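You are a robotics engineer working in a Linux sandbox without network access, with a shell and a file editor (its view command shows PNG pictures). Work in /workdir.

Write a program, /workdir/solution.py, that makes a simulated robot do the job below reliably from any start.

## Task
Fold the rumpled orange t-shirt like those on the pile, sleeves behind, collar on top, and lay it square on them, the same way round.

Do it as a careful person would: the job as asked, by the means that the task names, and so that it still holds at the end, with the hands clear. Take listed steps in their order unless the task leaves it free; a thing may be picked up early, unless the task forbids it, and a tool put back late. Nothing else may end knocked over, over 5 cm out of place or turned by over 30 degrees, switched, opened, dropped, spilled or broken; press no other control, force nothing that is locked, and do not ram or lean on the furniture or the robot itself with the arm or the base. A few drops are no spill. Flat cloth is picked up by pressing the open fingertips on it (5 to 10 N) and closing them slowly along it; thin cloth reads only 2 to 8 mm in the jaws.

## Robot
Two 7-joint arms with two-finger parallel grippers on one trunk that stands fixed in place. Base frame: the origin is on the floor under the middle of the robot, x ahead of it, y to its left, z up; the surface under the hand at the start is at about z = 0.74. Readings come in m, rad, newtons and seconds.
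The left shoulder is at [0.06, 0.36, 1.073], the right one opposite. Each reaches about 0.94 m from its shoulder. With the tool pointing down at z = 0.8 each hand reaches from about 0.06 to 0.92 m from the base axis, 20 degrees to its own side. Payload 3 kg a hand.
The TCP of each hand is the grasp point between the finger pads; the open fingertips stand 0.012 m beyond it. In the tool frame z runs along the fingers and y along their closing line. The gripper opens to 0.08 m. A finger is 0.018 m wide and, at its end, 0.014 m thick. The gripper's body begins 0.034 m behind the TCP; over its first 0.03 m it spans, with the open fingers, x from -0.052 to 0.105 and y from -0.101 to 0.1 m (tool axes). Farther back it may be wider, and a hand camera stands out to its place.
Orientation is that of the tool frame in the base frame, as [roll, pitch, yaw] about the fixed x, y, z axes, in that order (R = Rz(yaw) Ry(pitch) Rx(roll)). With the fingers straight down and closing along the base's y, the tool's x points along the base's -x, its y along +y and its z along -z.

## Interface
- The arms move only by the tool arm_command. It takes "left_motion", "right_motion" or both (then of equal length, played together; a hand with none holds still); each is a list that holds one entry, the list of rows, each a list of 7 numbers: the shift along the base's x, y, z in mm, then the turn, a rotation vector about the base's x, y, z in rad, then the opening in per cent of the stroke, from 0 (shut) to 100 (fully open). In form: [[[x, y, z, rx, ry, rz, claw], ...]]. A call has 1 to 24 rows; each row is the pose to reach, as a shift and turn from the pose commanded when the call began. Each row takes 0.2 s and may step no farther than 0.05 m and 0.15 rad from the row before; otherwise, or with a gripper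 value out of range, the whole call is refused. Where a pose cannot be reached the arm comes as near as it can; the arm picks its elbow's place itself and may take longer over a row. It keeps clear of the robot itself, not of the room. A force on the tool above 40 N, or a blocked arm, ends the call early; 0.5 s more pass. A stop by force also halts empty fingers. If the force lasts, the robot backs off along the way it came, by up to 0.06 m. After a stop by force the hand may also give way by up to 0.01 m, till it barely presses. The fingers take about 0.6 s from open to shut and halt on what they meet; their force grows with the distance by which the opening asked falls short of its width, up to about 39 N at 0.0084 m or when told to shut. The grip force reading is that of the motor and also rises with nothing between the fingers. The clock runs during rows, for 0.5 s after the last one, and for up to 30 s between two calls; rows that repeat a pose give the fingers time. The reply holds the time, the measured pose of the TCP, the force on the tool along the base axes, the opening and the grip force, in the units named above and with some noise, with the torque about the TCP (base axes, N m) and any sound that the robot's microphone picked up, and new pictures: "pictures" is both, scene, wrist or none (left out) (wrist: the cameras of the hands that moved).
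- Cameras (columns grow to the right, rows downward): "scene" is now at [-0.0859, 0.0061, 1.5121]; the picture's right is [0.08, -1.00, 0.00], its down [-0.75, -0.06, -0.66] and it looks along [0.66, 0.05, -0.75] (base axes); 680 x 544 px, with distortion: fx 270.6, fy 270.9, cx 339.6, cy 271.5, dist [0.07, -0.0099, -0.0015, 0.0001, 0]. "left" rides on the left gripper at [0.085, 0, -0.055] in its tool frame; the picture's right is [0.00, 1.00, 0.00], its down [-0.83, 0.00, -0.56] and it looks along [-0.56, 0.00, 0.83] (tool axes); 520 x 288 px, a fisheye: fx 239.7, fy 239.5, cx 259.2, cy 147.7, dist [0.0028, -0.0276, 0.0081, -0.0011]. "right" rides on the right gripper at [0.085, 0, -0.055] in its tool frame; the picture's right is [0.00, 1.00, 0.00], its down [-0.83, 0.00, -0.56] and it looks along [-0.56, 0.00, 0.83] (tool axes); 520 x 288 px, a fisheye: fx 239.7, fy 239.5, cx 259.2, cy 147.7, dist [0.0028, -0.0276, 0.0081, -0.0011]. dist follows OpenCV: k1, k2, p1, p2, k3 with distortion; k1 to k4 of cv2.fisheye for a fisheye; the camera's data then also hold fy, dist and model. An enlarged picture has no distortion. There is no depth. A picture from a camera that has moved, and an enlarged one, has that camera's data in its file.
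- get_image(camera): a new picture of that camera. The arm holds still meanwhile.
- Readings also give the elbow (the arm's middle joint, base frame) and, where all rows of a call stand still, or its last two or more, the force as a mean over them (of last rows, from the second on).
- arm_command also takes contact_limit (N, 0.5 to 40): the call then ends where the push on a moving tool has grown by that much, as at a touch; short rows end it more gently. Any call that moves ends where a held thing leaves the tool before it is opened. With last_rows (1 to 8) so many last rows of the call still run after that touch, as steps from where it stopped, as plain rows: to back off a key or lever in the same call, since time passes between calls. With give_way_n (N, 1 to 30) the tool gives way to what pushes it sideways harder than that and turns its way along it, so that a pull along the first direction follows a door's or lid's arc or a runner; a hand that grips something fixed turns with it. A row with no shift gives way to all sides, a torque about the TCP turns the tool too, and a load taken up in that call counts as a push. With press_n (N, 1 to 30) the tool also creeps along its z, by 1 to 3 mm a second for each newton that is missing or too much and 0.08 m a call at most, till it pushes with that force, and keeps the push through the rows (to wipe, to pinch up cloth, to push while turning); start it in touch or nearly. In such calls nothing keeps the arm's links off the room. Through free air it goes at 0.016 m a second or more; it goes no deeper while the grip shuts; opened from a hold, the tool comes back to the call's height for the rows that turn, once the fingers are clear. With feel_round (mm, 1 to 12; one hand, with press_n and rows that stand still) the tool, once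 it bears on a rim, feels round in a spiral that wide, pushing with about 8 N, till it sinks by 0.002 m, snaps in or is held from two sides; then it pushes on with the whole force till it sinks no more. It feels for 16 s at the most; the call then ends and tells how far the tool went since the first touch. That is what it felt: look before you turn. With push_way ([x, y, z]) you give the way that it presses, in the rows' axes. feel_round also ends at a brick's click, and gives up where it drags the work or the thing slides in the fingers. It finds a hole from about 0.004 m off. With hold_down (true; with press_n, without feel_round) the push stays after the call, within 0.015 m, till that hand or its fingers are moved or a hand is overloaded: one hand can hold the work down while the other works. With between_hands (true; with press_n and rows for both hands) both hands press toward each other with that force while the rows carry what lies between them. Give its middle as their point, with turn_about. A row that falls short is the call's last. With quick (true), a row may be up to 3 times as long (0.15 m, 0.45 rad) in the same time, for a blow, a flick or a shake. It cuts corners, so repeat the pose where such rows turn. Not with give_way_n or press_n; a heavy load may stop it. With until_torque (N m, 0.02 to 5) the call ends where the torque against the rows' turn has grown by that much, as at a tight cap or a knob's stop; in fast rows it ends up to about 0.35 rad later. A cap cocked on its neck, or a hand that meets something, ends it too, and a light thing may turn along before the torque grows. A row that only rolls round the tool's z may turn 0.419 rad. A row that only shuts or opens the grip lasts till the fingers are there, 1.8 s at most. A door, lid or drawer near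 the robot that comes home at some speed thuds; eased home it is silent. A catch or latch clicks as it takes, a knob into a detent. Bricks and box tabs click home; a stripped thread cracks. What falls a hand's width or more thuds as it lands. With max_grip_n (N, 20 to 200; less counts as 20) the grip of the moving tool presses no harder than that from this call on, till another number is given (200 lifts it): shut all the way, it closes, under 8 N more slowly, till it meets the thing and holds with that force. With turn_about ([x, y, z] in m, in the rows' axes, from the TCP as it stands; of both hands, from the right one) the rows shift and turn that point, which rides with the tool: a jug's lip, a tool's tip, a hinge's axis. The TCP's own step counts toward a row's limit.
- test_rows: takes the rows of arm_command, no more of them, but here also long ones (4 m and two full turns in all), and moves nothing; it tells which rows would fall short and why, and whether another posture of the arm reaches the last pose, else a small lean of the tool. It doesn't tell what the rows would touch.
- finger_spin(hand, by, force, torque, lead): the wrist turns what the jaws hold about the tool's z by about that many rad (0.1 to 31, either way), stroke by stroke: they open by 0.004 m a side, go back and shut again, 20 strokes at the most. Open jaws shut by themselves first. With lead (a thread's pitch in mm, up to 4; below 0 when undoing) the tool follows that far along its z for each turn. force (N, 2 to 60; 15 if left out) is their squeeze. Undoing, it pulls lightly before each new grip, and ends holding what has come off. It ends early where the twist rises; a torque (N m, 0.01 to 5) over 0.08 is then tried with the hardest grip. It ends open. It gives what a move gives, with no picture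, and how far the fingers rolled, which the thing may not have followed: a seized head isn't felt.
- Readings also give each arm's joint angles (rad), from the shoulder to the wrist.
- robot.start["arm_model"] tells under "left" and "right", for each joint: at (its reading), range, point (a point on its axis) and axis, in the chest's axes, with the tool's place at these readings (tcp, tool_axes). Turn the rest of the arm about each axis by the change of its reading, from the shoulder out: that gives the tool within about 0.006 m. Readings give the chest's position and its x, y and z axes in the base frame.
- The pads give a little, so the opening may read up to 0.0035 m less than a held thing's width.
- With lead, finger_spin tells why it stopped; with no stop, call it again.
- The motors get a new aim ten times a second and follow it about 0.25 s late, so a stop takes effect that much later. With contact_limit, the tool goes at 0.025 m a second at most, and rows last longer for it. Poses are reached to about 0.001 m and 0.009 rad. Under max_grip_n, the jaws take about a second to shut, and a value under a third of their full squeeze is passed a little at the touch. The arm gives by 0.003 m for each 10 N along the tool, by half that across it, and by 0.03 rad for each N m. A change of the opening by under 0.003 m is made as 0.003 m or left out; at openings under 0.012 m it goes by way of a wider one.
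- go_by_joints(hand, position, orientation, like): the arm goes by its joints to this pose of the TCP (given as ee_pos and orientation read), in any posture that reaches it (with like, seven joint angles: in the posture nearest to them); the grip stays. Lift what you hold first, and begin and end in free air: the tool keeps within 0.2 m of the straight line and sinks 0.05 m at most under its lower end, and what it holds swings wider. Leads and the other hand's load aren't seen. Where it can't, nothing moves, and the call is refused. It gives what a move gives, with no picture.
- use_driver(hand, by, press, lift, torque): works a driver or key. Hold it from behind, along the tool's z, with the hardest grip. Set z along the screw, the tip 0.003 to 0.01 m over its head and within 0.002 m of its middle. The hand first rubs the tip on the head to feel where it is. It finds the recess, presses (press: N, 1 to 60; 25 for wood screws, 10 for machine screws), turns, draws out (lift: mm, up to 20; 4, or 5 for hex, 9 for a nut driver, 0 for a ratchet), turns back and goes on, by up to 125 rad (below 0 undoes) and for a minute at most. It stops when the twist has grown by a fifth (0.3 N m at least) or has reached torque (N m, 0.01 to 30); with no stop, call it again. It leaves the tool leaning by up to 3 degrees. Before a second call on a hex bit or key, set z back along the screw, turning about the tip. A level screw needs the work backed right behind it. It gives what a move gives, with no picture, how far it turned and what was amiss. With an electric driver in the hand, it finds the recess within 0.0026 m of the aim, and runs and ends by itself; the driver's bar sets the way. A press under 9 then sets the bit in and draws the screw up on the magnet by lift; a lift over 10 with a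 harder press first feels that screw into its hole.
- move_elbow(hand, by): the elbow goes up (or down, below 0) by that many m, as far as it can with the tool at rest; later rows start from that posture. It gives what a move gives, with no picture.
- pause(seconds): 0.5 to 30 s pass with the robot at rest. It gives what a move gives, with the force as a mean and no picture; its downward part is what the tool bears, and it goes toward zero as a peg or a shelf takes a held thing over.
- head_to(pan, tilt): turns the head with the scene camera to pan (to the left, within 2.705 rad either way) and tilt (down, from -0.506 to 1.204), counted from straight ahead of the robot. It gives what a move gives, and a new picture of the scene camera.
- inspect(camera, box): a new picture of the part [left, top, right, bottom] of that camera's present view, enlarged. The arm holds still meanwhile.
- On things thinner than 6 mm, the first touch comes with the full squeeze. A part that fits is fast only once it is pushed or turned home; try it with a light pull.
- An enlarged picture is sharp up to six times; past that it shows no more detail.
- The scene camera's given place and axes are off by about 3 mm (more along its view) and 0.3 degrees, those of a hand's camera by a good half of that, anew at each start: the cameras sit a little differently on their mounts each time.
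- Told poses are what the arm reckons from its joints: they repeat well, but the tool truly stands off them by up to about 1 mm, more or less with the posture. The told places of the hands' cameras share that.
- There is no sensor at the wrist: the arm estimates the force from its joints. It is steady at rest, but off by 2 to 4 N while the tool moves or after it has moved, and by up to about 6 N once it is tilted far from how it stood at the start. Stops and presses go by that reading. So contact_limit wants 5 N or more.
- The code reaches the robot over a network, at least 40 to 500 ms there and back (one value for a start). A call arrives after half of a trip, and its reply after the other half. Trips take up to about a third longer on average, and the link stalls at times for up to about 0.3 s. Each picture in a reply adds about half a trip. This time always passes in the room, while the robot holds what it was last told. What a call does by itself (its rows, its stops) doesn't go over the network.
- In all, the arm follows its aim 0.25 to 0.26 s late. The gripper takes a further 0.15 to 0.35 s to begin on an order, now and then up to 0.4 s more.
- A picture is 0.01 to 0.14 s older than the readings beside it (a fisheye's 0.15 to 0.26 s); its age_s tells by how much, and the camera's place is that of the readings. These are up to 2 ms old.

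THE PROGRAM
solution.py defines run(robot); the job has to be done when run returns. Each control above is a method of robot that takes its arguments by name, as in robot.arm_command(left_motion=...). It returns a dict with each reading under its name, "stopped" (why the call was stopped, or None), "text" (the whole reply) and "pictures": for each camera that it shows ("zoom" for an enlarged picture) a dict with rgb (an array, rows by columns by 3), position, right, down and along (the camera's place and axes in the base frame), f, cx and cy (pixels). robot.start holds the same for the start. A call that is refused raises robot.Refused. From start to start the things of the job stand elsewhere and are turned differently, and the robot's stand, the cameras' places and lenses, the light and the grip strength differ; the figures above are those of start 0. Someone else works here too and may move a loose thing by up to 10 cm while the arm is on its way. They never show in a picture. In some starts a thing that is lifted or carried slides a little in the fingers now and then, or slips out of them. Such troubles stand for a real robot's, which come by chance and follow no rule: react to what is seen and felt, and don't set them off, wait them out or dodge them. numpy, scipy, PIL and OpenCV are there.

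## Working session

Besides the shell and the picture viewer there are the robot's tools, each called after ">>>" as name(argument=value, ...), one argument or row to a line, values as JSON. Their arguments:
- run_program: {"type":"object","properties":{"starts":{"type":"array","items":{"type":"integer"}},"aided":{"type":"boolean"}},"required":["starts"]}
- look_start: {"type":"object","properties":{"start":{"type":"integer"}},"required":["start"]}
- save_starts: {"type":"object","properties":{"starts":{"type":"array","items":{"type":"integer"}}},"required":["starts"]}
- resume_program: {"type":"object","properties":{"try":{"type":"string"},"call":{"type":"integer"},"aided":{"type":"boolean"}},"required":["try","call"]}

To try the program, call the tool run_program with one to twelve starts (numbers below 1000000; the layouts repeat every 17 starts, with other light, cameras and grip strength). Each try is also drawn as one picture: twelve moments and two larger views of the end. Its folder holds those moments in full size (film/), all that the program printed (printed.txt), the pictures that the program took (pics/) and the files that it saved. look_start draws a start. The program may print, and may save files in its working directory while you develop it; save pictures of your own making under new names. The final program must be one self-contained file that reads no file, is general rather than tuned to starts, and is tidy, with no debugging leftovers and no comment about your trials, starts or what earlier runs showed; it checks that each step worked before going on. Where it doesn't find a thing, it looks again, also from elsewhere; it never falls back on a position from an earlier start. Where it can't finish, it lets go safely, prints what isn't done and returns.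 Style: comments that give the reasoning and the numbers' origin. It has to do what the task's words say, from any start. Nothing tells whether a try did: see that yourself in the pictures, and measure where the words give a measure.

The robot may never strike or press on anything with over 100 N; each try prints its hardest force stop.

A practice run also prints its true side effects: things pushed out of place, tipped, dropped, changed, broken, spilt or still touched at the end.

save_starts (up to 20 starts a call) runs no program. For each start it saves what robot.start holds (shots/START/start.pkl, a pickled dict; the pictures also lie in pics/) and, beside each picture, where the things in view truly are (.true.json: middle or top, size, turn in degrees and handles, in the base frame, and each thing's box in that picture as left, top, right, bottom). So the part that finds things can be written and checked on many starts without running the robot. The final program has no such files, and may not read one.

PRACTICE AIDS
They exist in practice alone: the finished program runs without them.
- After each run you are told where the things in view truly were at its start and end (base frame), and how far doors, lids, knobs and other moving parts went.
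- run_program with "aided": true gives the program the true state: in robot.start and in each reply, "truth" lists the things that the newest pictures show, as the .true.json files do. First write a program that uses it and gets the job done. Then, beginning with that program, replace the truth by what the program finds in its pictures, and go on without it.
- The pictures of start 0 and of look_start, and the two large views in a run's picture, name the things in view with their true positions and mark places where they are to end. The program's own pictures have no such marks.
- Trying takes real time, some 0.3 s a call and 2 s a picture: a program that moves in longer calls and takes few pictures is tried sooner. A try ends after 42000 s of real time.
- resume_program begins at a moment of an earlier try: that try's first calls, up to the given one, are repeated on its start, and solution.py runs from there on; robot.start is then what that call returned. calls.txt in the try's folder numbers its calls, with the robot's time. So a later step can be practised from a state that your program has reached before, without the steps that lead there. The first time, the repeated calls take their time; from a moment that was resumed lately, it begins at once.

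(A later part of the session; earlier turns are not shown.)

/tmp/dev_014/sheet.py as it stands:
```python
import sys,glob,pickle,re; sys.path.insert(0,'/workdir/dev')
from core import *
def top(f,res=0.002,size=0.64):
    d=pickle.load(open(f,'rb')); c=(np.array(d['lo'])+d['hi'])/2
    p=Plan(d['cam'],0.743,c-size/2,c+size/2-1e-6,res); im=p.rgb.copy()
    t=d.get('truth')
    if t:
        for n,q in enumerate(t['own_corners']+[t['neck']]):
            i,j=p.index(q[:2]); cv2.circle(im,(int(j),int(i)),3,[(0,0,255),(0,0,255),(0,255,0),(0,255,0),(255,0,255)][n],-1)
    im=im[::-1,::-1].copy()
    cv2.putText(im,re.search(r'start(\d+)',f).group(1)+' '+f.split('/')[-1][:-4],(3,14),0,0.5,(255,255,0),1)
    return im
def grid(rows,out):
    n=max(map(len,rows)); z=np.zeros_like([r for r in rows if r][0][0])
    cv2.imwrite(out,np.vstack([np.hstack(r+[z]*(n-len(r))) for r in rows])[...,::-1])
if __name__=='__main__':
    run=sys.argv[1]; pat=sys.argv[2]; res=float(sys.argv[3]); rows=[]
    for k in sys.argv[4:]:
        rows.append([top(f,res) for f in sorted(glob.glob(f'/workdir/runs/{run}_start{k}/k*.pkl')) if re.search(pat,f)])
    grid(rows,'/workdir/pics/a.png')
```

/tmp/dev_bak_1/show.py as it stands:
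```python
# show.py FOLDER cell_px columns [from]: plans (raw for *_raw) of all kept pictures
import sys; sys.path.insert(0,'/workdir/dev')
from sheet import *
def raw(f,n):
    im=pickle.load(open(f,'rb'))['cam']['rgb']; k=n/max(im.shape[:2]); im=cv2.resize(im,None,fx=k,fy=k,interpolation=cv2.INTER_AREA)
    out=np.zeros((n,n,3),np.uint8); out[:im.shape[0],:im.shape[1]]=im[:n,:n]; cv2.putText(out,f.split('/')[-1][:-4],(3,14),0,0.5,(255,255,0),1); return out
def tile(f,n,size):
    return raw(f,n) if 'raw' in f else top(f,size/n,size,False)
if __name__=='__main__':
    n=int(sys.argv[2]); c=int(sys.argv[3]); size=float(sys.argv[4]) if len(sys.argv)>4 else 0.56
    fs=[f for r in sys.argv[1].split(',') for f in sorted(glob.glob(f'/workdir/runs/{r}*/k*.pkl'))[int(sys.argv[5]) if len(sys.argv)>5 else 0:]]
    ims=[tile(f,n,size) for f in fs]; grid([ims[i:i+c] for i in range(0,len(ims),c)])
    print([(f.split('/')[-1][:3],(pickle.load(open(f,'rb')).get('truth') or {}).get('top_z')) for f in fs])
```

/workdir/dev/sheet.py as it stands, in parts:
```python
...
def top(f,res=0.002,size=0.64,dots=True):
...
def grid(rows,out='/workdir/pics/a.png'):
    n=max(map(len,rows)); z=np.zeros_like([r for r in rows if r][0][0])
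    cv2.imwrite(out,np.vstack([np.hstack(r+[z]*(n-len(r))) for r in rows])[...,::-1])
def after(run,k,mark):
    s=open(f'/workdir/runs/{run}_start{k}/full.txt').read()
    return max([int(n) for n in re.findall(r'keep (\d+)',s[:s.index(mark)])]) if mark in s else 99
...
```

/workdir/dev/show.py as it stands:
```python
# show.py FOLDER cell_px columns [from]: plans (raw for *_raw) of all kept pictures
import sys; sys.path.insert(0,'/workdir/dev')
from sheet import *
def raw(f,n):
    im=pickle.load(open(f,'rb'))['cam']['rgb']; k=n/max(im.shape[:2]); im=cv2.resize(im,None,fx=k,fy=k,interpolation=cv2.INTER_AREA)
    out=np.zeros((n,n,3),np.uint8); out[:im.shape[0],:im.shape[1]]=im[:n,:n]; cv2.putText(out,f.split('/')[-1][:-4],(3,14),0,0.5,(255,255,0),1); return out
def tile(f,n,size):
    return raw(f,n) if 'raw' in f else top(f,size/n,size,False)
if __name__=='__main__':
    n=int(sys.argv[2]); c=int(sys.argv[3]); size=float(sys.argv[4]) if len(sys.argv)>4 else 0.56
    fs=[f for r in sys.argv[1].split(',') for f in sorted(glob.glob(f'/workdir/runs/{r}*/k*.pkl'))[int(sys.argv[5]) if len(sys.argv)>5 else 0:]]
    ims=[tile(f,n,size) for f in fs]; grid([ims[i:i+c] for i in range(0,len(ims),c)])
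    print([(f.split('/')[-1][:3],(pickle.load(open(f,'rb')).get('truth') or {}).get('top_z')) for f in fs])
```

>>> run_program(
  starts=[0,1,2,3,4,5,6,8,9,11,14,16],
  aided=true,
)

```text
start 0: the program ran to its end; ended at 234 s after 112 calls; force stops 0; side effects: none; picture: runs/017_start0/film.png
truly, at the start (base frame, m): orange t-shirt middle [0.578, -0.022, 0.768], its own corners (two of the hem, then the upper outer ends) [[0.558, -0.084, 0.742], [0.646, -0.058, 0.742], [0.674, -0.029, 0.741], [0.494, -0.064, 0.741]], the middle of its top edge [0.601, 0.077, 0.742], 20% lying open; folded orange t-shirt middle [0.529, -0.428, 0.771], turned -58.0 degrees; folded orange t-shirt middle [0.525, -0.43, 0.75], turned -61.0 degrees
truly, at the end (base frame, m): orange t-shirt middle [0.502, -0.464, 0.794], its own corners (two of the hem, then the upper outer ends) [[0.42, -0.422, 0.791], [0.457, -0.4, 0.799], [0.529, -0.419, 0.783], [0.442, -0.459, 0.792]], the middle of its top edge [0.431, -0.38, 0.779], 28% lying open; folded orange t-shirt middle [0.533, -0.435, 0.771], turned -49.0 degrees; folded orange t-shirt middle [0.525, -0.432, 0.75], turned -58.0 degrees

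start 1: the program ran to its end; ended at 228 s after 120 calls; force stops 0; side effects: none; picture: runs/017_start1/film.png
truly, at the start (base frame, m): orange t-shirt middle [0.414, 0.098, 0.768], its own corners (two of the hem, then the upper outer ends) [[0.387, 0.038, 0.742], [0.478, 0.054, 0.742], [0.509, 0.081, 0.741], [0.326, 0.065, 0.741]], the middle of its top edge [0.447, 0.194, 0.742], 21% lying open; folded orange t-shirt middle [0.411, -0.374, 0.771], turned -57.0 degrees; folded orange t-shirt middle [0.406, -0.375, 0.75], turned -59.0 degrees
truly, at the end (base frame, m): orange t-shirt middle [0.38, -0.383, 0.794], its own corners (two of the hem, then the upper outer ends) [[0.404, -0.299, 0.797], [0.452, -0.38, 0.789], [0.362, -0.441, 0.787], [0.378, -0.299, 0.791]], the middle of its top edge [0.481, -0.316, 0.783], 28% lying open; folded orange t-shirt middle [0.405, -0.402, 0.771], turned -56.0 degrees; folded orange t-shirt middle [0.406, -0.378, 0.75], turned -60.0 degrees

start 2: the program ran to its end; ended at 198 s after 107 calls; force stops 0; side effects: none; picture: runs/017_start2/film.png
truly, at the start (base frame, m): orange t-shirt middle [0.529, -0.112, 0.768], its own corners (two of the hem, then the upper outer ends) [[0.507, -0.173, 0.742], [0.596, -0.151, 0.742], [0.625, -0.123, 0.741], [0.444, -0.15, 0.741]], the middle of its top edge [0.557, -0.014, 0.742], 20% lying open; folded orange t-shirt middle [0.582, -0.482, 0.771], turned -120.0 degrees; folded orange t-shirt middle [0.58, -0.473, 0.75], turned -123.0 degrees
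truly, at the end (base frame, m): orange t-shirt middle [0.581, -0.487, 0.795], its own corners (two of the hem, then the upper outer ends) [[0.68, -0.499, 0.789], [0.562, -0.606, 0.792], [0.575, -0.552, 0.794], [0.569, -0.394, 0.779]], the middle of its top edge [0.665, -0.555, 0.785], 27% lying open; folded orange t-shirt middle [0.576, -0.511, 0.771], turned -122.0 degrees; folded orange t-shirt middle [0.579, -0.481, 0.75], turned -123.0 degrees

start 3: the program ran to its end; ended at 228 s after 119 calls; force stops 0; side effects: none; picture: runs/017_start3/film.png
truly, at the start (base frame, m): orange t-shirt middle [0.481, 0.085, 0.768], its own corners (two of the hem, then the upper outer ends) [[0.483, 0.02, 0.742], [0.558, 0.074, 0.742], [0.574, 0.111, 0.741], [0.416, 0.018, 0.741]], the middle of its top edge [0.47, 0.186, 0.742], 20% lying open; folded orange t-shirt middle [0.452, -0.391, 0.771], turned -104.0 degrees; folded orange t-shirt middle [0.45, -0.39, 0.75], turned -106.0 degrees
truly, at the end (base frame, m): orange t-shirt middle [0.443, -0.357, 0.784], its own corners (two of the hem, then the upper outer ends) [[0.537, -0.251, 0.756], [0.552, -0.28, 0.752], [0.421, -0.44, 0.793], [0.351, -0.273, 0.774]], the middle of its top edge [0.525, -0.404, 0.785], 34% lying open; folded orange t-shirt middle [0.446, -0.415, 0.771], turned -104.0 degrees; folded orange t-shirt middle [0.45, -0.393, 0.75], turned -107.0 degrees

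start 4: the program ran to its end; ended at 228 s after 95 calls; force stops 0; side effects: none; picture: runs/017_start4/film.png
truly, at the start (base frame, m): orange t-shirt middle [0.706, 0.048, 0.768], its own corners (two of the hem, then the upper outer ends) [[0.716, -0.017, 0.742], [0.784, 0.046, 0.742], [0.796, 0.085, 0.741], [0.65, -0.026, 0.741]], the middle of its top edge [0.683, 0.147, 0.742], 20% lying open; folded orange t-shirt middle [0.706, -0.412, 0.771], turned -74.0 degrees; folded orange t-shirt middle [0.704, -0.404, 0.75], turned -76.0 degrees
truly, at the end (base frame, m): orange t-shirt middle [0.62, -0.008, 0.756], its own corners (two of the hem, then the upper outer ends) [[0.71, 0.003, 0.752], [0.717, -0.032, 0.752], [0.593, -0.086, 0.752], [0.624, 0.058, 0.751]], the middle of its top edge [0.727, -0.013, 0.754], 26% lying open; folded orange t-shirt middle [0.706, -0.412, 0.771], turned -74.0 degrees; folded orange t-shirt middle [0.704, -0.404, 0.75], turned -76.0 degrees
Not done: a hand fell short of its place

start 5: the program ran to its end; ended at 208 s after 104 calls; force stops 0; side effects: none; picture: runs/017_start5/film.png
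truly, at the start (base frame, m): orange t-shirt middle [0.55, -0.072, 0.768], its own corners (two of the hem, then the upper outer ends) [[0.52, -0.131, 0.742], [0.611, -0.119, 0.742], [0.644, -0.095, 0.741], [0.461, -0.1, 0.741]], the middle of its top edge [0.589, 0.022, 0.742], 20% lying open; folded orange t-shirt middle [0.585, -0.509, 0.771], turned -113.0 degrees; folded orange t-shirt middle [0.583, -0.501, 0.75], turned -115.0 degrees
truly, at the end (base frame, m): orange t-shirt middle [0.583, -0.511, 0.787], its own corners (two of the hem, then the upper outer ends) [[0.654, -0.522, 0.791], [0.626, -0.588, 0.798], [0.548, -0.59, 0.794], [0.544, -0.447, 0.77]], the middle of its top edge [0.684, -0.567, 0.783], 29% lying open; folded orange t-shirt middle [0.583, -0.571, 0.771], turned -109.0 degrees; folded orange t-shirt middle [0.581, -0.537, 0.75], turned -114.0 degrees

start 6: the program ran to its end; ended at 219 s after 109 calls; force stops 0; side effects: none; picture: runs/017_start6/film.png
truly, at the start (base frame, m): orange t-shirt middle [0.478, 0.159, 0.768], its own corners (two of the hem, then the upper outer ends) [[0.469, 0.095, 0.742], [0.552, 0.135, 0.742], [0.575, 0.169, 0.741], [0.403, 0.105, 0.741]], the middle of its top edge [0.485, 0.261, 0.742], 20% lying open; folded orange t-shirt middle [0.465, -0.196, 0.771], turned -99.0 degrees; folded orange t-shirt middle [0.463, -0.198, 0.75], turned -102.0 degrees
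truly, at the end (base frame, m): orange t-shirt middle [0.447, -0.206, 0.793], its own corners (two of the hem, then the upper outer ends) [[0.529, -0.181, 0.797], [0.538, -0.228, 0.798], [0.465, -0.265, 0.791], [0.43, -0.146, 0.778]], the middle of its top edge [0.549, -0.218, 0.785], 27% lying open; folded orange t-shirt middle [0.48, -0.241, 0.771], turned -85.0 degrees; folded orange t-shirt middle [0.464, -0.202, 0.75], turned -101.0 degrees

start 8: the program ran to its end; ended at 220 s after 115 calls; force stops 0; side effects: none; picture: runs/017_start8/film.png
truly, at the start (base frame, m): orange t-shirt middle [0.527, 0.013, 0.768], its own corners (two of the hem, then the upper outer ends) [[0.511, -0.051, 0.742], [0.598, -0.02, 0.742], [0.624, 0.012, 0.741], [0.446, -0.034, 0.741]], the middle of its top edge [0.544, 0.113, 0.742], 20% lying open; folded orange t-shirt middle [0.568, -0.41, 0.771], turned -95.0 degrees; folded orange t-shirt middle [0.567, -0.411, 0.75], turned -98.0 degrees
truly, at the end (base frame, m): orange t-shirt middle [0.566, -0.422, 0.796], its own corners (two of the hem, then the upper outer ends) [[0.671, -0.392, 0.793], [0.655, -0.459, 0.792], [0.572, -0.482, 0.794], [0.527, -0.326, 0.81]], the middle of its top edge [0.667, -0.444, 0.788], 28% lying open; folded orange t-shirt middle [0.569, -0.434, 0.771], turned -96.0 degrees; folded orange t-shirt middle [0.567, -0.422, 0.75], turned -98.0 degrees

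start 9: the program ran to its end; ended at 215 s after 106 calls; force stops 0; side effects: none; picture: runs/017_start9/film.png
truly, at the start (base frame, m): orange t-shirt middle [0.537, 0.023, 0.768], its own corners (two of the hem, then the upper outer ends) [[0.498, -0.03, 0.742], [0.59, -0.033, 0.742], [0.626, -0.014, 0.741], [0.444, 0.01, 0.741]], the middle of its top edge [0.59, 0.11, 0.742], 20% lying open; folded orange t-shirt middle [0.461, -0.435, 0.771], turned -99.0 degrees; folded orange t-shirt middle [0.459, -0.437, 0.75], turned -102.0 degrees
truly, at the end (base frame, m): orange t-shirt middle [0.452, -0.397, 0.783], its own corners (two of the hem, then the upper outer ends) [[0.507, -0.279, 0.75], [0.536, -0.316, 0.758], [0.416, -0.509, 0.794], [0.436, -0.307, 0.75]], the middle of its top edge [0.546, -0.453, 0.783], 35% lying open; folded orange t-shirt middle [0.457, -0.449, 0.771], turned -100.0 degrees; folded orange t-shirt middle [0.458, -0.44, 0.75], turned -102.0 degrees

start 11: the program ran to its end; ended at 265 s after 119 calls; force stops 0; side effects: none; picture: runs/017_start11/film.png
truly, at the start (base frame, m): orange t-shirt middle [0.589, -0.115, 0.768], its own corners (two of the hem, then the upper outer ends) [[0.582, -0.18, 0.742], [0.663, -0.137, 0.742], [0.685, -0.103, 0.741], [0.515, -0.171, 0.741]], the middle of its top edge [0.594, -0.013, 0.742], 20% lying open; folded orange t-shirt middle [0.639, -0.433, 0.771], turned -84.0 degrees; folded orange t-shirt middle [0.639, -0.426, 0.75], turned -86.0 degrees
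truly, at the end (base frame, m): orange t-shirt middle [0.628, -0.447, 0.797], its own corners (two of the hem, then the upper outer ends) [[0.713, -0.418, 0.791], [0.706, -0.464, 0.795], [0.675, -0.52, 0.795], [0.562, -0.402, 0.786]], the middle of its top edge [0.732, -0.429, 0.784], 26% lying open; folded orange t-shirt middle [0.639, -0.434, 0.771], turned -83.0 degrees; folded orange t-shirt middle [0.639, -0.426, 0.75], turned -86.0 degrees

start 14: the program ran to its end; ended at 247 s after 111 calls; force stops 0; side effects: none; picture: runs/017_start14/film.png
truly, at the start (base frame, m): orange t-shirt middle [0.477, 0.05, 0.768], its own corners (two of the hem, then the upper outer ends) [[0.462, -0.014, 0.742], [0.548, 0.018, 0.742], [0.574, 0.05, 0.741], [0.397, 0.002, 0.741]], the middle of its top edge [0.493, 0.15, 0.742], 20% lying open; folded orange t-shirt middle [0.458, -0.356, 0.771], turned -115.0 degrees; folded orange t-shirt middle [0.456, -0.347, 0.75], turned -117.0 degrees
truly, at the end (base frame, m): orange t-shirt middle [0.451, -0.361, 0.797], its own corners (two of the hem, then the upper outer ends) [[0.538, -0.358, 0.79], [0.518, -0.423, 0.792], [0.412, -0.4, 0.802], [0.477, -0.277, 0.795]], the middle of its top edge [0.539, -0.417, 0.789], 25% lying open; folded orange t-shirt middle [0.452, -0.375, 0.771], turned -114.0 degrees; folded orange t-shirt middle [0.455, -0.351, 0.75], turned -118.0 degrees

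start 16: the program ran to its end; ended at 187 s after 85 calls; force stops 0; side effects: none; picture: runs/017_start16/film.png
truly, at the start (base frame, m): orange t-shirt middle [0.428, -0.136, 0.768], its own corners (two of the hem, then the upper outer ends) [[0.402, -0.196, 0.742], [0.492, -0.18, 0.742], [0.523, -0.154, 0.741], [0.341, -0.168, 0.741]], the middle of its top edge [0.463, -0.04, 0.742], 20% lying open; folded orange t-shirt middle [0.411, -0.428, 0.771], turned -121.0 degrees; folded orange t-shirt middle [0.409, -0.42, 0.75], turned -124.0 degrees
truly, at the end (base frame, m): orange t-shirt middle [0.548, 0.048, 0.749], its own corners (two of the hem, then the upper outer ends) [[0.739, 0.08, 0.75], [0.742, -0.007, 0.761], [0.492, 0.008, 0.755], [0.486, 0.104, 0.75]], the middle of its top edge [0.345, 0.046, 0.742], 48% lying open; folded orange t-shirt middle [0.411, -0.428, 0.771], turned -121.0 degrees; folded orange t-shirt middle [0.409, -0.42, 0.75], turned -124.0 degrees
Not done: the cloth isn't in the jaws
```

```bash
cd /workdir; cat > dev/last.py <<'E'
# last.py RUN res,size starts...: flat, strip, packet, end (scene raw), end (top)
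import sys; sys.path.insert(0,'/workdir/dev')
from show import *
run=sys.argv[1]; n=int(sys.argv[2]); rows=[]
for k in sys.argv[3:]:
    fs=sorted(glob.glob(f'/workdir/runs/{run}_start{k}/k*.pkl')); n0=after(run,k,'FLAT')
    fs=[f for f in fs if int(f.split('/')[-1][1:3])>=n0]
    looks=[f for f in fs if 'look' in f]; fo=[f for f in fs if 'folded' in f]; end=[f for f in fs if 'end.' in f]
    row=[top(f,0.54/n,0.54,False) for f in looks[:1]+looks[4:5]]+[top(f,0.32/n,0.32,False) for f in fo[1:3]]+[raw(f,n) for f in end[:1]]
    rows.append(row+[np.zeros((n,n,3),np.uint8)]*(5-len(row)))
h=(len(rows)+1)//2
grid([rows[i]+(rows[i+h] if i+h<len(rows) else []) for i in range(h)])
E
python dev/last.py 017 200 0 1 2 3 4 5 6 8 9 11 14 16; for k in 0 1 2 3 4 5 6 8 9 11 14 16; do echo "== $k"; grep -h "^HOLD\|^FLAT\|REPINCH\|MISHAP\|PILE MOVED" runs/017_start$k/full.txt | tr '\n' ';'; echo; grep -h "^side\|^half\|^drag\|^NOT DONE" runs/017_start$k/full.txt; grep -h "^folded" runs/017_start$k/full.txt | tail -n +3 | sed 's/\[(\[.*//'; done
```

```text
== 0
HOLD rope 0 ;HOLD ends 0.05 ;HOLD hem -0.14 ;FLAT 94.9;   REPINCH left;
side -1 [0.087, 0.091, 0.091, 0.091, 0.092, 0.093, 0.098, 0.105, 0.108]
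side 1 [0.084, 0.084, 0.086, 0.09, 0.093, 0.094, 0.092, 0.106, 0.102]
half [0.001 0.048] hem 0.001 0.273 fold 0.085
drag 0.58 [-0.063  0.035] 0.609
folded [ 0.507 -0.045] -93.3 [0.19  0.271] top 0.761 print [-0.03  -0.038] fill 0.84 
folded [ 0.513 -0.443] 133.4 [0.23  0.202] top 0.805 print [ 0.021 -0.042] fill 0.876 
== 1
HOLD rope 0 ;HOLD ends 0.0 ;HOLD sleeves 0.61 ;HOLD hem 0.07 ;FLAT 116.9;
side -1 [0.079, 0.082, 0.082, 0.085, 0.086, 0.085, 0.087, 0.091, 0.093]
side 1 [0.096, 0.1, 0.106, 0.108, 0.11, 0.101, 0.086, 0.062, 0.045]
half [0.02 0.07] hem -0.012 0.279 fold 0.09
drag -0.55 [-0.06  -0.035] 0.477
folded [0.528 0.032] -2.8 [0.185 0.205] top 0.77 print [ 0.003 -0.033] fill 0.805 
folded [ 0.399 -0.385] 38.7 [0.197 0.212] top 0.802 print [-0.007 -0.038] fill 0.904 
== 2
HOLD rope 0 ;HOLD ends 0.09 ;HOLD hem -0.1 ;FLAT 90.7;
side -1 [0.094, 0.094, 0.098, 0.109, 0.098, 0.093, 0.083, 0.068, 0.062]
side 1 [0.083, 0.085, 0.089, 0.094, 0.095, 0.097, 0.094, 0.096, 0.097]
half [-0.016  0.053] hem -0.006 0.291 fold 0.102
drag 0.31 [-0.071  0.024] 0.528
folded [ 0.531 -0.002] 7.4 [0.194 0.204] top 0.768 print [-0.01  -0.048] fill 0.844 
folded [ 0.586 -0.492] -39.2 [0.2   0.205] top 0.812 print [-0.008 -0.043] fill 0.846 
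== 3
HOLD rope 0 ;HOLD ends -0.17 ;HOLD sleeves 0.71 ;HOLD hem -0.07 ;FLAT 113.9;
side -1 [0.073, 0.077, 0.077, 0.08, 0.085, 0.084, 0.085, 0.089, 0.092]
side 1 [0.087, 0.088, 0.089, 0.09, 0.088, 0.086, 0.094, 0.087, 0.088]
half [0.001 0.045] hem -0.007 0.286 fold 0.098
drag -0.07 [-0.061 -0.004] 0.481
folded [0.525 0.052] 1.3 [0.184 0.205] top 0.764 print [-0.001 -0.059] fill 0.759 
folded [ 0.445 -0.36 ] 77.2 [0.199 0.249] top 0.823 print [ 0.047 -0.059] fill 0.687 
== 4
HOLD rope 0 ;HOLD ends -0.11 ;HOLD hem -0.02 ;FLAT 104.3;   REPINCH left;
side -1 [0.081, 0.083, 0.085, 0.086, 0.085, 0.084, 0.085, 0.088, 0.088]
side 1 [0.081, 0.081, 0.083, 0.083, 0.08, 0.084, 0.09, 0.096, 0.098]
half [-0.004  0.04 ] hem -0.006 0.285 fold 0.097
NOT DONE a hand fell short of its place
== 5
HOLD rope 0 ;HOLD ends 0.12 ;HOLD hem 0.04 ;FLAT 92.5;
side -1 [0.086, 0.089, 0.098, 0.107, 0.116, 0.104, 0.083, 0.06, 0.043]
side 1 [0.087, 0.09, 0.093, 0.095, 0.095, 0.093, 0.091, 0.093, 0.095]
half [-0.022  0.077] hem 0.009 0.283 fold 0.095
drag 0.29 [-0.078  0.023] 0.57
folded [0.545 0.029] -2.9 [0.208 0.219] top 0.762 print [-0.007 -0.041] fill 0.812 
folded [ 0.592 -0.527] -26.4 [0.244 0.215] top 0.8 print [ 0.017 -0.038] fill 0.795 
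== 6
HOLD rope 0 ;HOLD ends 0.04 ;HOLD hem 0.05 ;FLAT 97.6;
side -1 [0.089, 0.092, 0.094, 0.095, 0.098, 0.098, 0.098, 0.104, 0.104]
side 1 [0.068, 0.071, 0.076, 0.083, 0.085, 0.085, 0.085, 0.088, 0.093]
half [0.006 0.039] hem 0.001 0.287 fold 0.099
drag 0.24 [-0.065  0.017] 0.38
folded [0.515 0.136] -36.0 [0.183 0.204] top 0.763 print [-0.006 -0.054] fill 0.939 
folded [ 0.466 -0.215] 2.8 [0.203 0.213] top 0.804 print [ 0.001 -0.06 ] fill 0.884 
== 8
HOLD rope 0 ;HOLD ends -0.06 ;HOLD sleeves 0.71 ;HOLD hem 0.2 ;FLAT 108.7;
side -1 [0.076, 0.077, 0.081, 0.083, 0.085, 0.086, 0.091, 0.099, 0.107]
side 1 [0.085, 0.088, 0.091, 0.094, 0.095, 0.097, 0.097, 0.103, 0.105]
half [-0.     0.047] hem -0.01 0.294 fold 0.106
drag 0.12 [-0.074  0.009] 0.422
folded [ 0.53 -0.02] 1.3 [0.198 0.207] top 0.767 print [-0.007 -0.059] fill 0.752 
folded [ 0.577 -0.425] -9.2 [0.203 0.199] top 0.815 print [-0.016 -0.053] fill 0.861 
== 9
HOLD rope 0 ;HOLD ends 0.14 ;HOLD hem -0.1 ;FLAT 91.8;
side -1 [0.088, 0.091, 0.092, 0.091, 0.092, 0.091, 0.096, 0.104, 0.105]
side 1 [0.083, 0.087, 0.091, 0.094, 0.095, 0.092, 0.084, 0.085, 0.084]
half [0.01  0.039] hem 0.0 0.281 fold 0.092
drag -0.07 [-0.062 -0.004] 0.497
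folded [0.537 0.03 ] -2.1 [0.184 0.204] top 0.77 print [ 0.    -0.049] fill 0.94 
folded [ 0.454 -0.399] 87.9 [0.213 0.279] top 0.803 print [ 0.048 -0.051] fill 0.75 
== 11
HOLD rope 0 ;HOLD ends -0.18 ;HOLD sleeves 0.69 ;HOLD hem -0.11 ;FLAT 132.6;   REPINCH left;
side -1 [0.083, 0.087, 0.091, 0.096, 0.099, 0.098, 0.09, 0.081, 0.073]
side 1 [0.084, 0.087, 0.089, 0.089, 0.087, 0.087, 0.087, 0.097, 0.103]
half [-0.013  0.04 ] hem -0.003 0.279 fold 0.091
drag 0.02 [-0.066  0.002] 0.454
folded [ 0.58  -0.011] 4.5 [0.185 0.21 ] top 0.771 print [-0.001 -0.055] fill 0.867 
folded [ 0.638 -0.447] 9.2 [0.197 0.196] top 0.815 print [-0.01  -0.049] fill 0.862 
== 14
HOLD rope 0 ;HOLD ends 0.14 ;HOLD hem -0.06 ;FLAT 102.9;   REPINCH right;
side -1 [0.095, 0.097, 0.097, 0.095, 0.092, 0.093, 0.096, 0.098, 0.099]
side 1 [0.08, 0.083, 0.086, 0.09, 0.093, 0.092, 0.086, 0.078, 0.071]
half [0.012 0.039] hem 0.007 0.285 fold 0.096
drag 0.1 [-0.058  0.007] 0.498
folded [0.547 0.105] -8.8 [0.184 0.204] top 0.768 print [-0.001 -0.05 ] fill 0.887 
folded [ 0.455 -0.358] -18.4 [0.192 0.191] top 0.817 print [-0.023 -0.039] fill 0.879 
== 16
HOLD rope 0 ;HOLD ends -0.1 ;HOLD hem -0.02 ;FLAT 94.2;   REPINCH left;
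side -1 [0.084, 0.088, 0.102, 0.123, 0.118, 0.103, 0.085, 0.063, 0.043]
side 1 [0.089, 0.093, 0.095, 0.096, 0.105, 0.096, 0.079, 0.049, 0.03]
NOT DONE the cloth isn't in the jaws
```

View /workdir/pics/a.png

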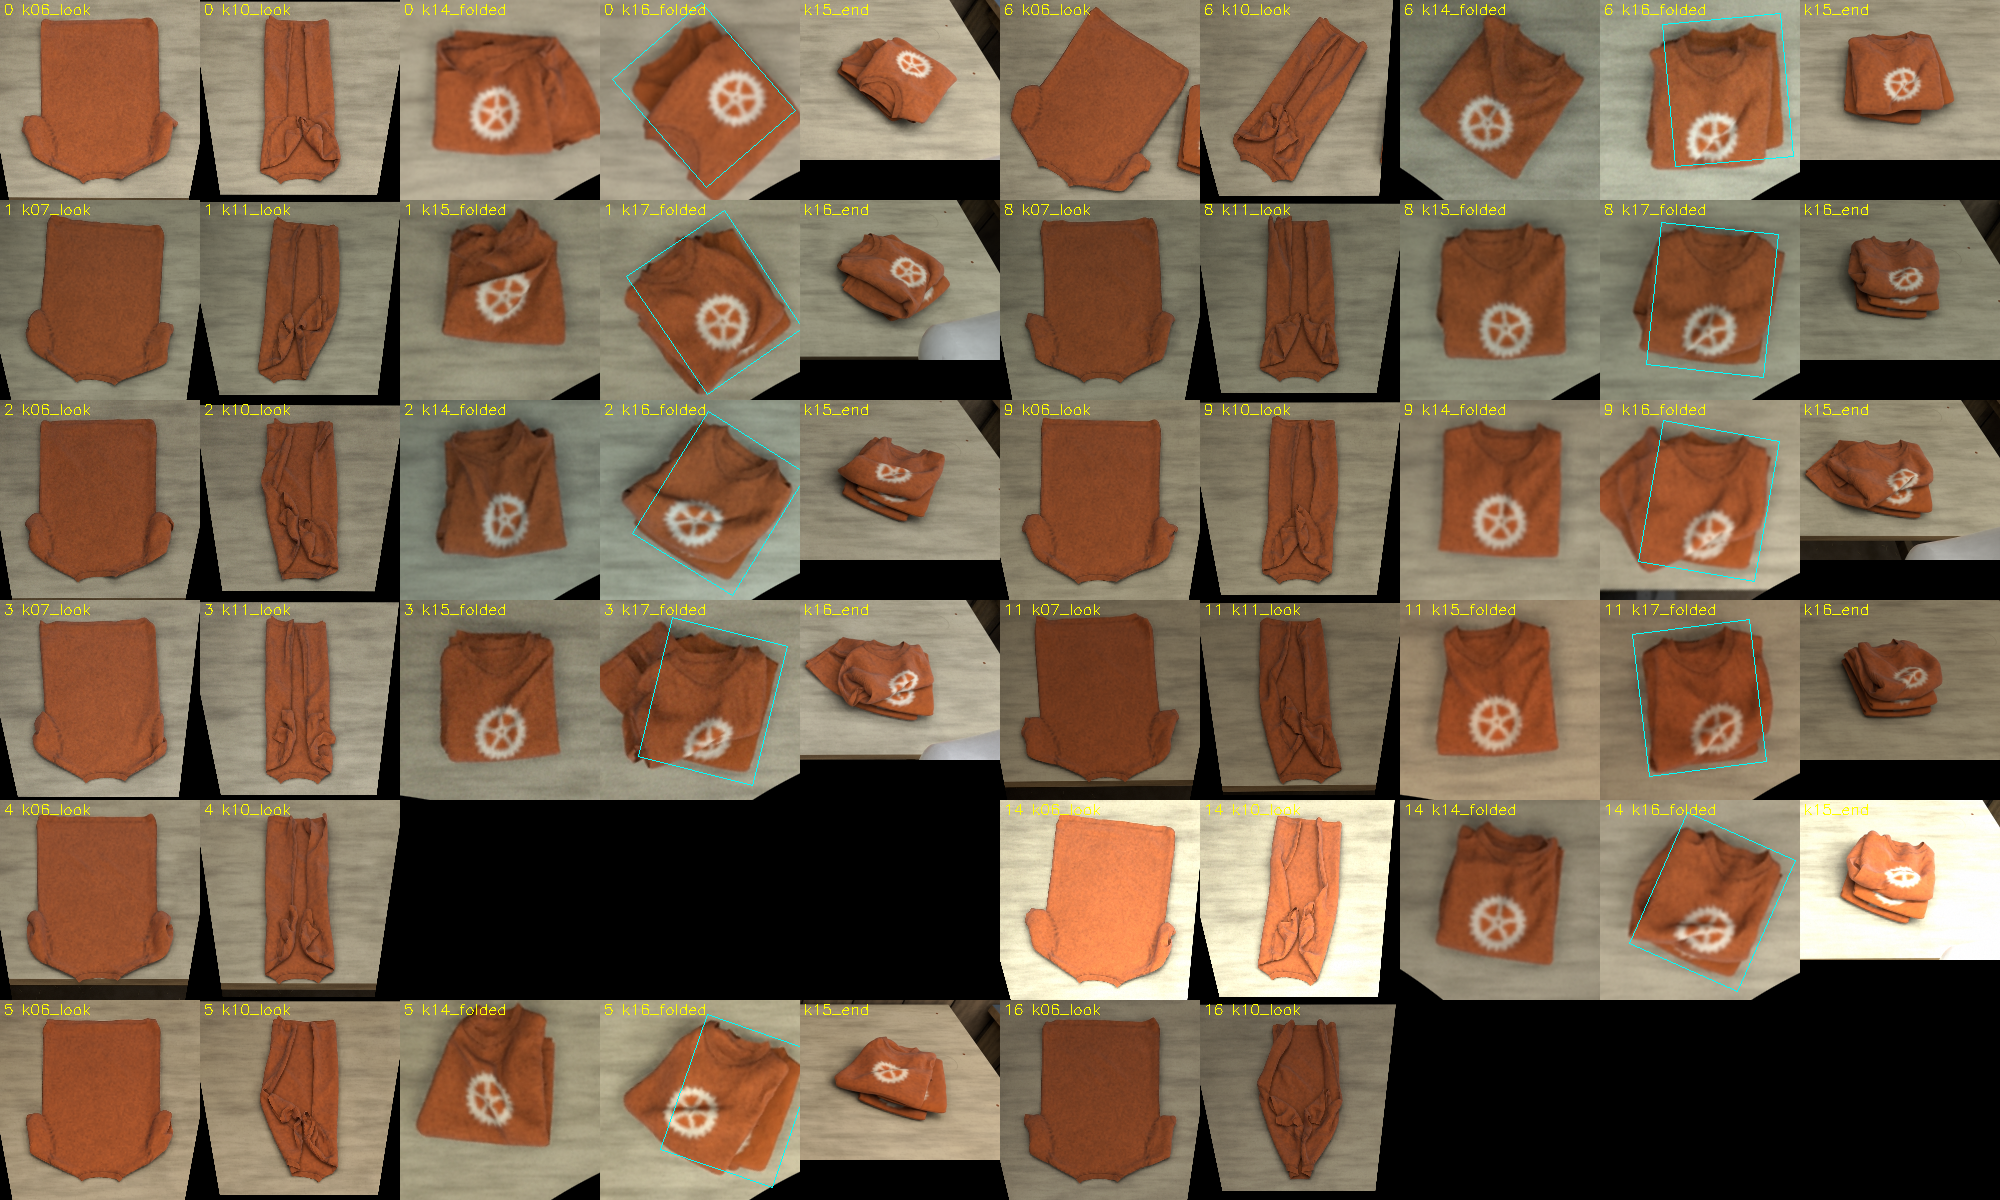

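```bash
cd /workdir; for r in 009 011 013; do echo == $r; grep -v "^      T\|thickness" runs/${r}_start10/full.txt | cut -c1-110 | tail -n +4; done; grep -h "^survey" runs/017_start*/full.txt | cut -c1-60; grep -A1 "NOT DONE |" runs/017_start4/full.txt | tail -3 | cut -c1-600
```

```text
== 009
[57s t=208.1] 6 rows   | r [0.6451, -0.0196, 0.7636] err=0 yaw=3.15 lean=0.00 F=[-1.5, -1.1, 0.4] gap=0.0053 g
[92s t=210.7] 10 rows   | r [0.6191, -0.2858, 0.8434] err=1 yaw=2.74 lean=0.00 F=[-0.2, 0.5, -1.6] gap=0.0053 
   keep 1 hang
[129s t=213.1] 6 rows   | r [0.5591, -0.4291, 0.8104] err=1 yaw=2.74 lean=0.00 F=[-1.0, -0.2, -1.3] gap=0.0043
   keep 2 laid
[156s t=215.4] 8 rows   | r [0.559, -0.4293, 0.952] err=1 yaw=2.73 lean=0.00 F=[-1.2, -0.9, -1.5] gap=0.0363 g
[162s t=219.4] 17 rows   | r [0.5497, -0.3804, 1.1003] err=1 yaw=0.50 lean=0.00 F=[-0.8, -1.5, -2.0] gap=0.036
   keep 3 end
== 011
[81s t=206.8] 6 rows   | r [0.6462, -0.0172, 0.7605] err=1 yaw=-0.00 lean=0.01 F=[0.7, -2.9, 6.1] gap=0.0071 g
[115s t=209.2] 9 rows   | r [0.6449, -0.2213, 0.8507] err=4 yaw=-0.40 lean=0.30 F=[0.1, -0.4, -0.4] gap=0.0062
[139s t=210.9] 4 rows   | r [0.6078, -0.3145, 0.9046] err=1 yaw=-0.40 lean=0.55 F=[-1.0, -0.1, -1.7] gap=0.006
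   keep 1 drag [([0.588, -0.36], -113.0, 0), ([0.587, -0.351], -116.0, 0)]
[158s t=212.0] 2 rows   | r [0.5804, -0.3785, 0.8993] err=0 yaw=-0.40 lean=0.55 F=[-0.6, 0.8, -1.9] gap=0.0062
   keep 2 drag [([0.588, -0.36], -113.0, 0), ([0.587, -0.351], -116.0, 0)]
[177s t=213.2] 2 rows   | r [0.5604, -0.4242, 0.8543] err=0 yaw=-0.40 lean=0.55 F=[-2.1, 1.3, -0.4] gap=0.0062
   keep 3 drag [([0.588, -0.36], -113.0, 0), ([0.587, -0.351], -116.0, 0)]
[200s t=214.3] 2 rows   | r [0.5496, -0.4522, 0.8145] err=1 yaw=-0.40 lean=0.55 F=[0.1, 0.2, -0.3] gap=0.0062 
   keep 4 drag [([0.588, -0.36], -113.0, 0), ([0.587, -0.351], -116.0, 0)]
[241s t=216.8] 9 rows   | r [0.5487, -0.4527, 0.9561] err=1 yaw=-0.40 lean=0.00 F=[-1.9, -0.6, -1.4] gap=0.036
[245s t=219.1] 8 rows   | r [0.5499, -0.379, 1.1004] err=1 yaw=0.50 lean=0.00 F=[-1.2, -1.7, -3.3] gap=0.0363 
   keep 5 end [([0.588, -0.36], -113.0, 0), ([0.587, -0.351], -116.0, 0)]
== 013
[76s t=206.8] 6 rows   | r [0.6462, -0.0172, 0.7605] err=1 yaw=-0.00 lean=0.01 F=[0.7, -2.9, 6.1] gap=0.0071 g
[116s t=209.2] 9 rows   | r [0.6449, -0.2213, 0.8507] err=4 yaw=-0.40 lean=0.30 F=[0.1, -0.4, -0.4] gap=0.0062
[135s t=210.4] 3 rows   | r [0.6083, -0.3137, 0.8393] err=1 yaw=-0.40 lean=0.55 F=[-1.5, 0.7, -1.9] gap=0.0062
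   keep 1 drag [([0.588, -0.36], -113.0, 0), ([0.587, -0.351], -116.0, 0)]
[159s t=211.7] 3 rows   | r [0.5796, -0.3786, 0.8347] err=1 yaw=-0.40 lean=0.55 F=[-0.9, 0.8, -2.1] gap=0.0062
   keep 2 drag [([0.588, -0.36], -113.0, 0), ([0.587, -0.351], -116.0, 0)]
[181s t=212.8] 2 rows   | r [0.5609, -0.4251, 0.8287] err=1 yaw=-0.40 lean=0.55 F=[-0.7, 1.1, -1.1] gap=0.0062
   keep 3 drag [([0.583, -0.374], -114.0, 0), ([0.585, -0.356], -116.0, 0)]
[199s t=213.8] 1 rows   | r [0.5485, -0.4516, 0.8155] err=1 yaw=-0.40 lean=0.55 F=[-0.2, 0.2, -0.3] gap=0.0062
   keep 4 drag [([0.577, -0.389], -114.0, 0), ([0.585, -0.356], -116.0, 0)]
[237s t=216.4] 9 rows   | r [0.5484, -0.4521, 0.9572] err=1 yaw=-0.39 lean=0.00 F=[-1.3, -1.1, -1.5] gap=0.036
[241s t=218.6] 8 rows   | r [0.5507, -0.38, 1.1002] err=1 yaw=0.50 lean=0.00 F=[-1.4, -2.2, -0.3] gap=0.0363 g
   keep 5 end [([0.577, -0.389], -114.0, 0), ([0.585, -0.356], -116.0, 0)]
survey [ 0.292  0.992 -0.748  0.652] 0.7402 [-0.0012  0.0004
survey [ 0.192  0.884 -0.692  0.7  ] 0.7404 [ 0.0043 -0.0055
survey [ 0.396  1.104 -0.896  0.516] 0.7403 [-0.0107 -0.0077
survey [ 0.24   0.948 -0.76   0.648] 0.7397 [-0.007   0.0066
survey [ 0.192  0.888 -0.884  0.504] 0.7403 [-0.0037 -0.0071
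survey [ 0.284  0.98  -0.856  0.54 ] 0.7401 [0.005  0.0095 0
survey [ 0.24   0.944 -0.748  0.652] 0.7404999999999999 [-0.
survey [ 0.444  1.148 -0.744  0.66 ] 0.7409 [-0.0026 -0.0086
survey [ 0.24   0.928 -0.84   0.544] 0.7402 [-0.0007  0.0024
survey [ 0.24   0.944 -0.66   0.744] 0.7404999999999999 [-0.
survey [ 0.24  0.94 -0.74  0.66] 0.74 [ 0.0006 -0.0088  0.  
survey [ 0.292  0.996 -0.804  0.604] 0.7394999999999999 [-0.
--
[2645s t=207.4] 12 rows  NOT DONE | l [0.6877, 0.0613, 0.8305] err=61 yaw=-1.56 lean=0.00 F=[0.3, 1.9, -1.0] gap=0.0022 g=30.2 q=[-0.3, 1.6, 1.6, 1.2, -1.4, 1.7, -0.7] | r [0.6969, -0.0833, 0.8225] err=51 yaw=1.57 lean=0.00 F=[-0.6, 2.7, 1.6] gap=0.0027 g=24.8 q=[0.3, 1.0, 0.2, 1.2, -0.0, 1.3, -1.2]
   !! None | left hand out of reach, approached as far as the arm can: row 9 (row 9: joint 1 at its end (1 is at the shoulder); short by 0.011 m and 0.017 rad)
```

```bash
cd /workdir; for k in 0 1 2 3 5 6 8 9 11 14; do echo -n "$k: "; grep -v "^      T" runs/017_start$k/full.txt | grep -B2 -A2 "^drag" | grep -o "thickness {[^}]*}\|gap=[0-9.]*\|F=\[[^]]*\]" | tr '\n' ' '; echo; done; grep -n "get_image\|inspect" runs/017_start6/calls.txt | tail -9; sed -n 92,100p runs/017_start6/calls.txt | cut -c1-150
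```

```text
0: thickness {'right': 8.9} F=[-2.5, -0.5, 9.5] gap=0.0072 F=[-3.3, -1.2, 1.4] gap=0.0067 F=[-0.5, -3.5, 0.4] gap=0.0067 
1: thickness {'right': 8.8} F=[0.1, 3.2, 6.4] gap=0.0061 F=[-1.5, 1.4, 2.3] gap=0.0061 F=[-0.6, 1.2, 0.1] gap=0.036 
2: thickness {'right': 9.5} F=[-0.1, 0.6, 8.7] gap=0.0083 F=[1.9, 2.4, 2.1] gap=0.0079 F=[2.6, 0.2, -0.9] gap=0.0356 
3: thickness {'right': 10.8} F=[-1.1, -2.3, 7.8] gap=0.0068 F=[0.8, 0.7, 4.0] gap=0.0066 F=[-1.8, -0.9, 0.5] gap=0.0356 
5: thickness {'right': 9.9} F=[1.2, -2.9, 9.9] gap=0.0078 F=[1.7, 4.3, 4.9] gap=0.0071 F=[2.1, 1.7, -1.8] gap=0.036 
6: thickness {'right': 10.7} F=[-1.4, -2.5, 6.3] gap=0.0067 F=[0.2, 1.3, 1.9] gap=0.0062 F=[-0.4, 1.3, 0.3] gap=0.0364 
8: thickness {'right': 10.5} F=[1.4, -2.4, 7.0] gap=0.0067 F=[-0.6, 2.1, 4.7] gap=0.0066 F=[1.1, -1.6, -1.0] gap=0.0355 
9: thickness {'right': 10.6} F=[0.3, 1.6, 7.0] gap=0.0068 F=[-0.1, 0.0, 0.7] gap=0.0064 F=[-0.1, 0.3, -1.0] gap=0.0364 
11: thickness {'right': 10.5} F=[0.8, -1.0, 4.7] gap=0.0075 F=[0.2, 2.3, -0.2] gap=0.007 F=[-0.5, 1.1, 0.6] gap=0.036 
14: thickness {'right': 10.4} F=[2.2, -0.7, 6.1] gap=0.0059 F=[1.5, 1.8, 1.7] gap=0.0059 F=[0.7, 1.8, 0.3] gap=0.0358 
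87:87 182.1 s get_image
88:88 182.3 s inspect
90:90 184.9 s get_image
92:92 186.5 s get_image
94:94 190.0 s get_image
96:96 191.6 s get_image
104:104 212.0 s inspect
106:106 213.8 s get_image
108:108 215.4 s get_image
92 186.5 s get_image
93 189.9 s arm_command
94 190.0 s get_image
95 191.5 s arm_command
96 191.6 s get_image
97 194.2 s arm_command
98 195.7 s arm_command
99 197.1 s arm_command
100 199.1 s arm_command
```

```bash
cd /workdir; python - <<'E'
import sys; sys.path.insert(0,'/workdir/dev')
from show import *
ims=[]
for k in (6,8,9,11,14,3):
    fs=sorted(glob.glob(f'/workdir/runs/017_start{k}/k*.pkl'))
    ims.append([raw([f for f in fs if 'look' in f][-1],330)[:270],raw([f for f in fs if 'end.' in f][-1],330)[:270]])
grid([[i[0] for i in ims],[i[1] for i in ims]])
E
```

```text
(no output)
```

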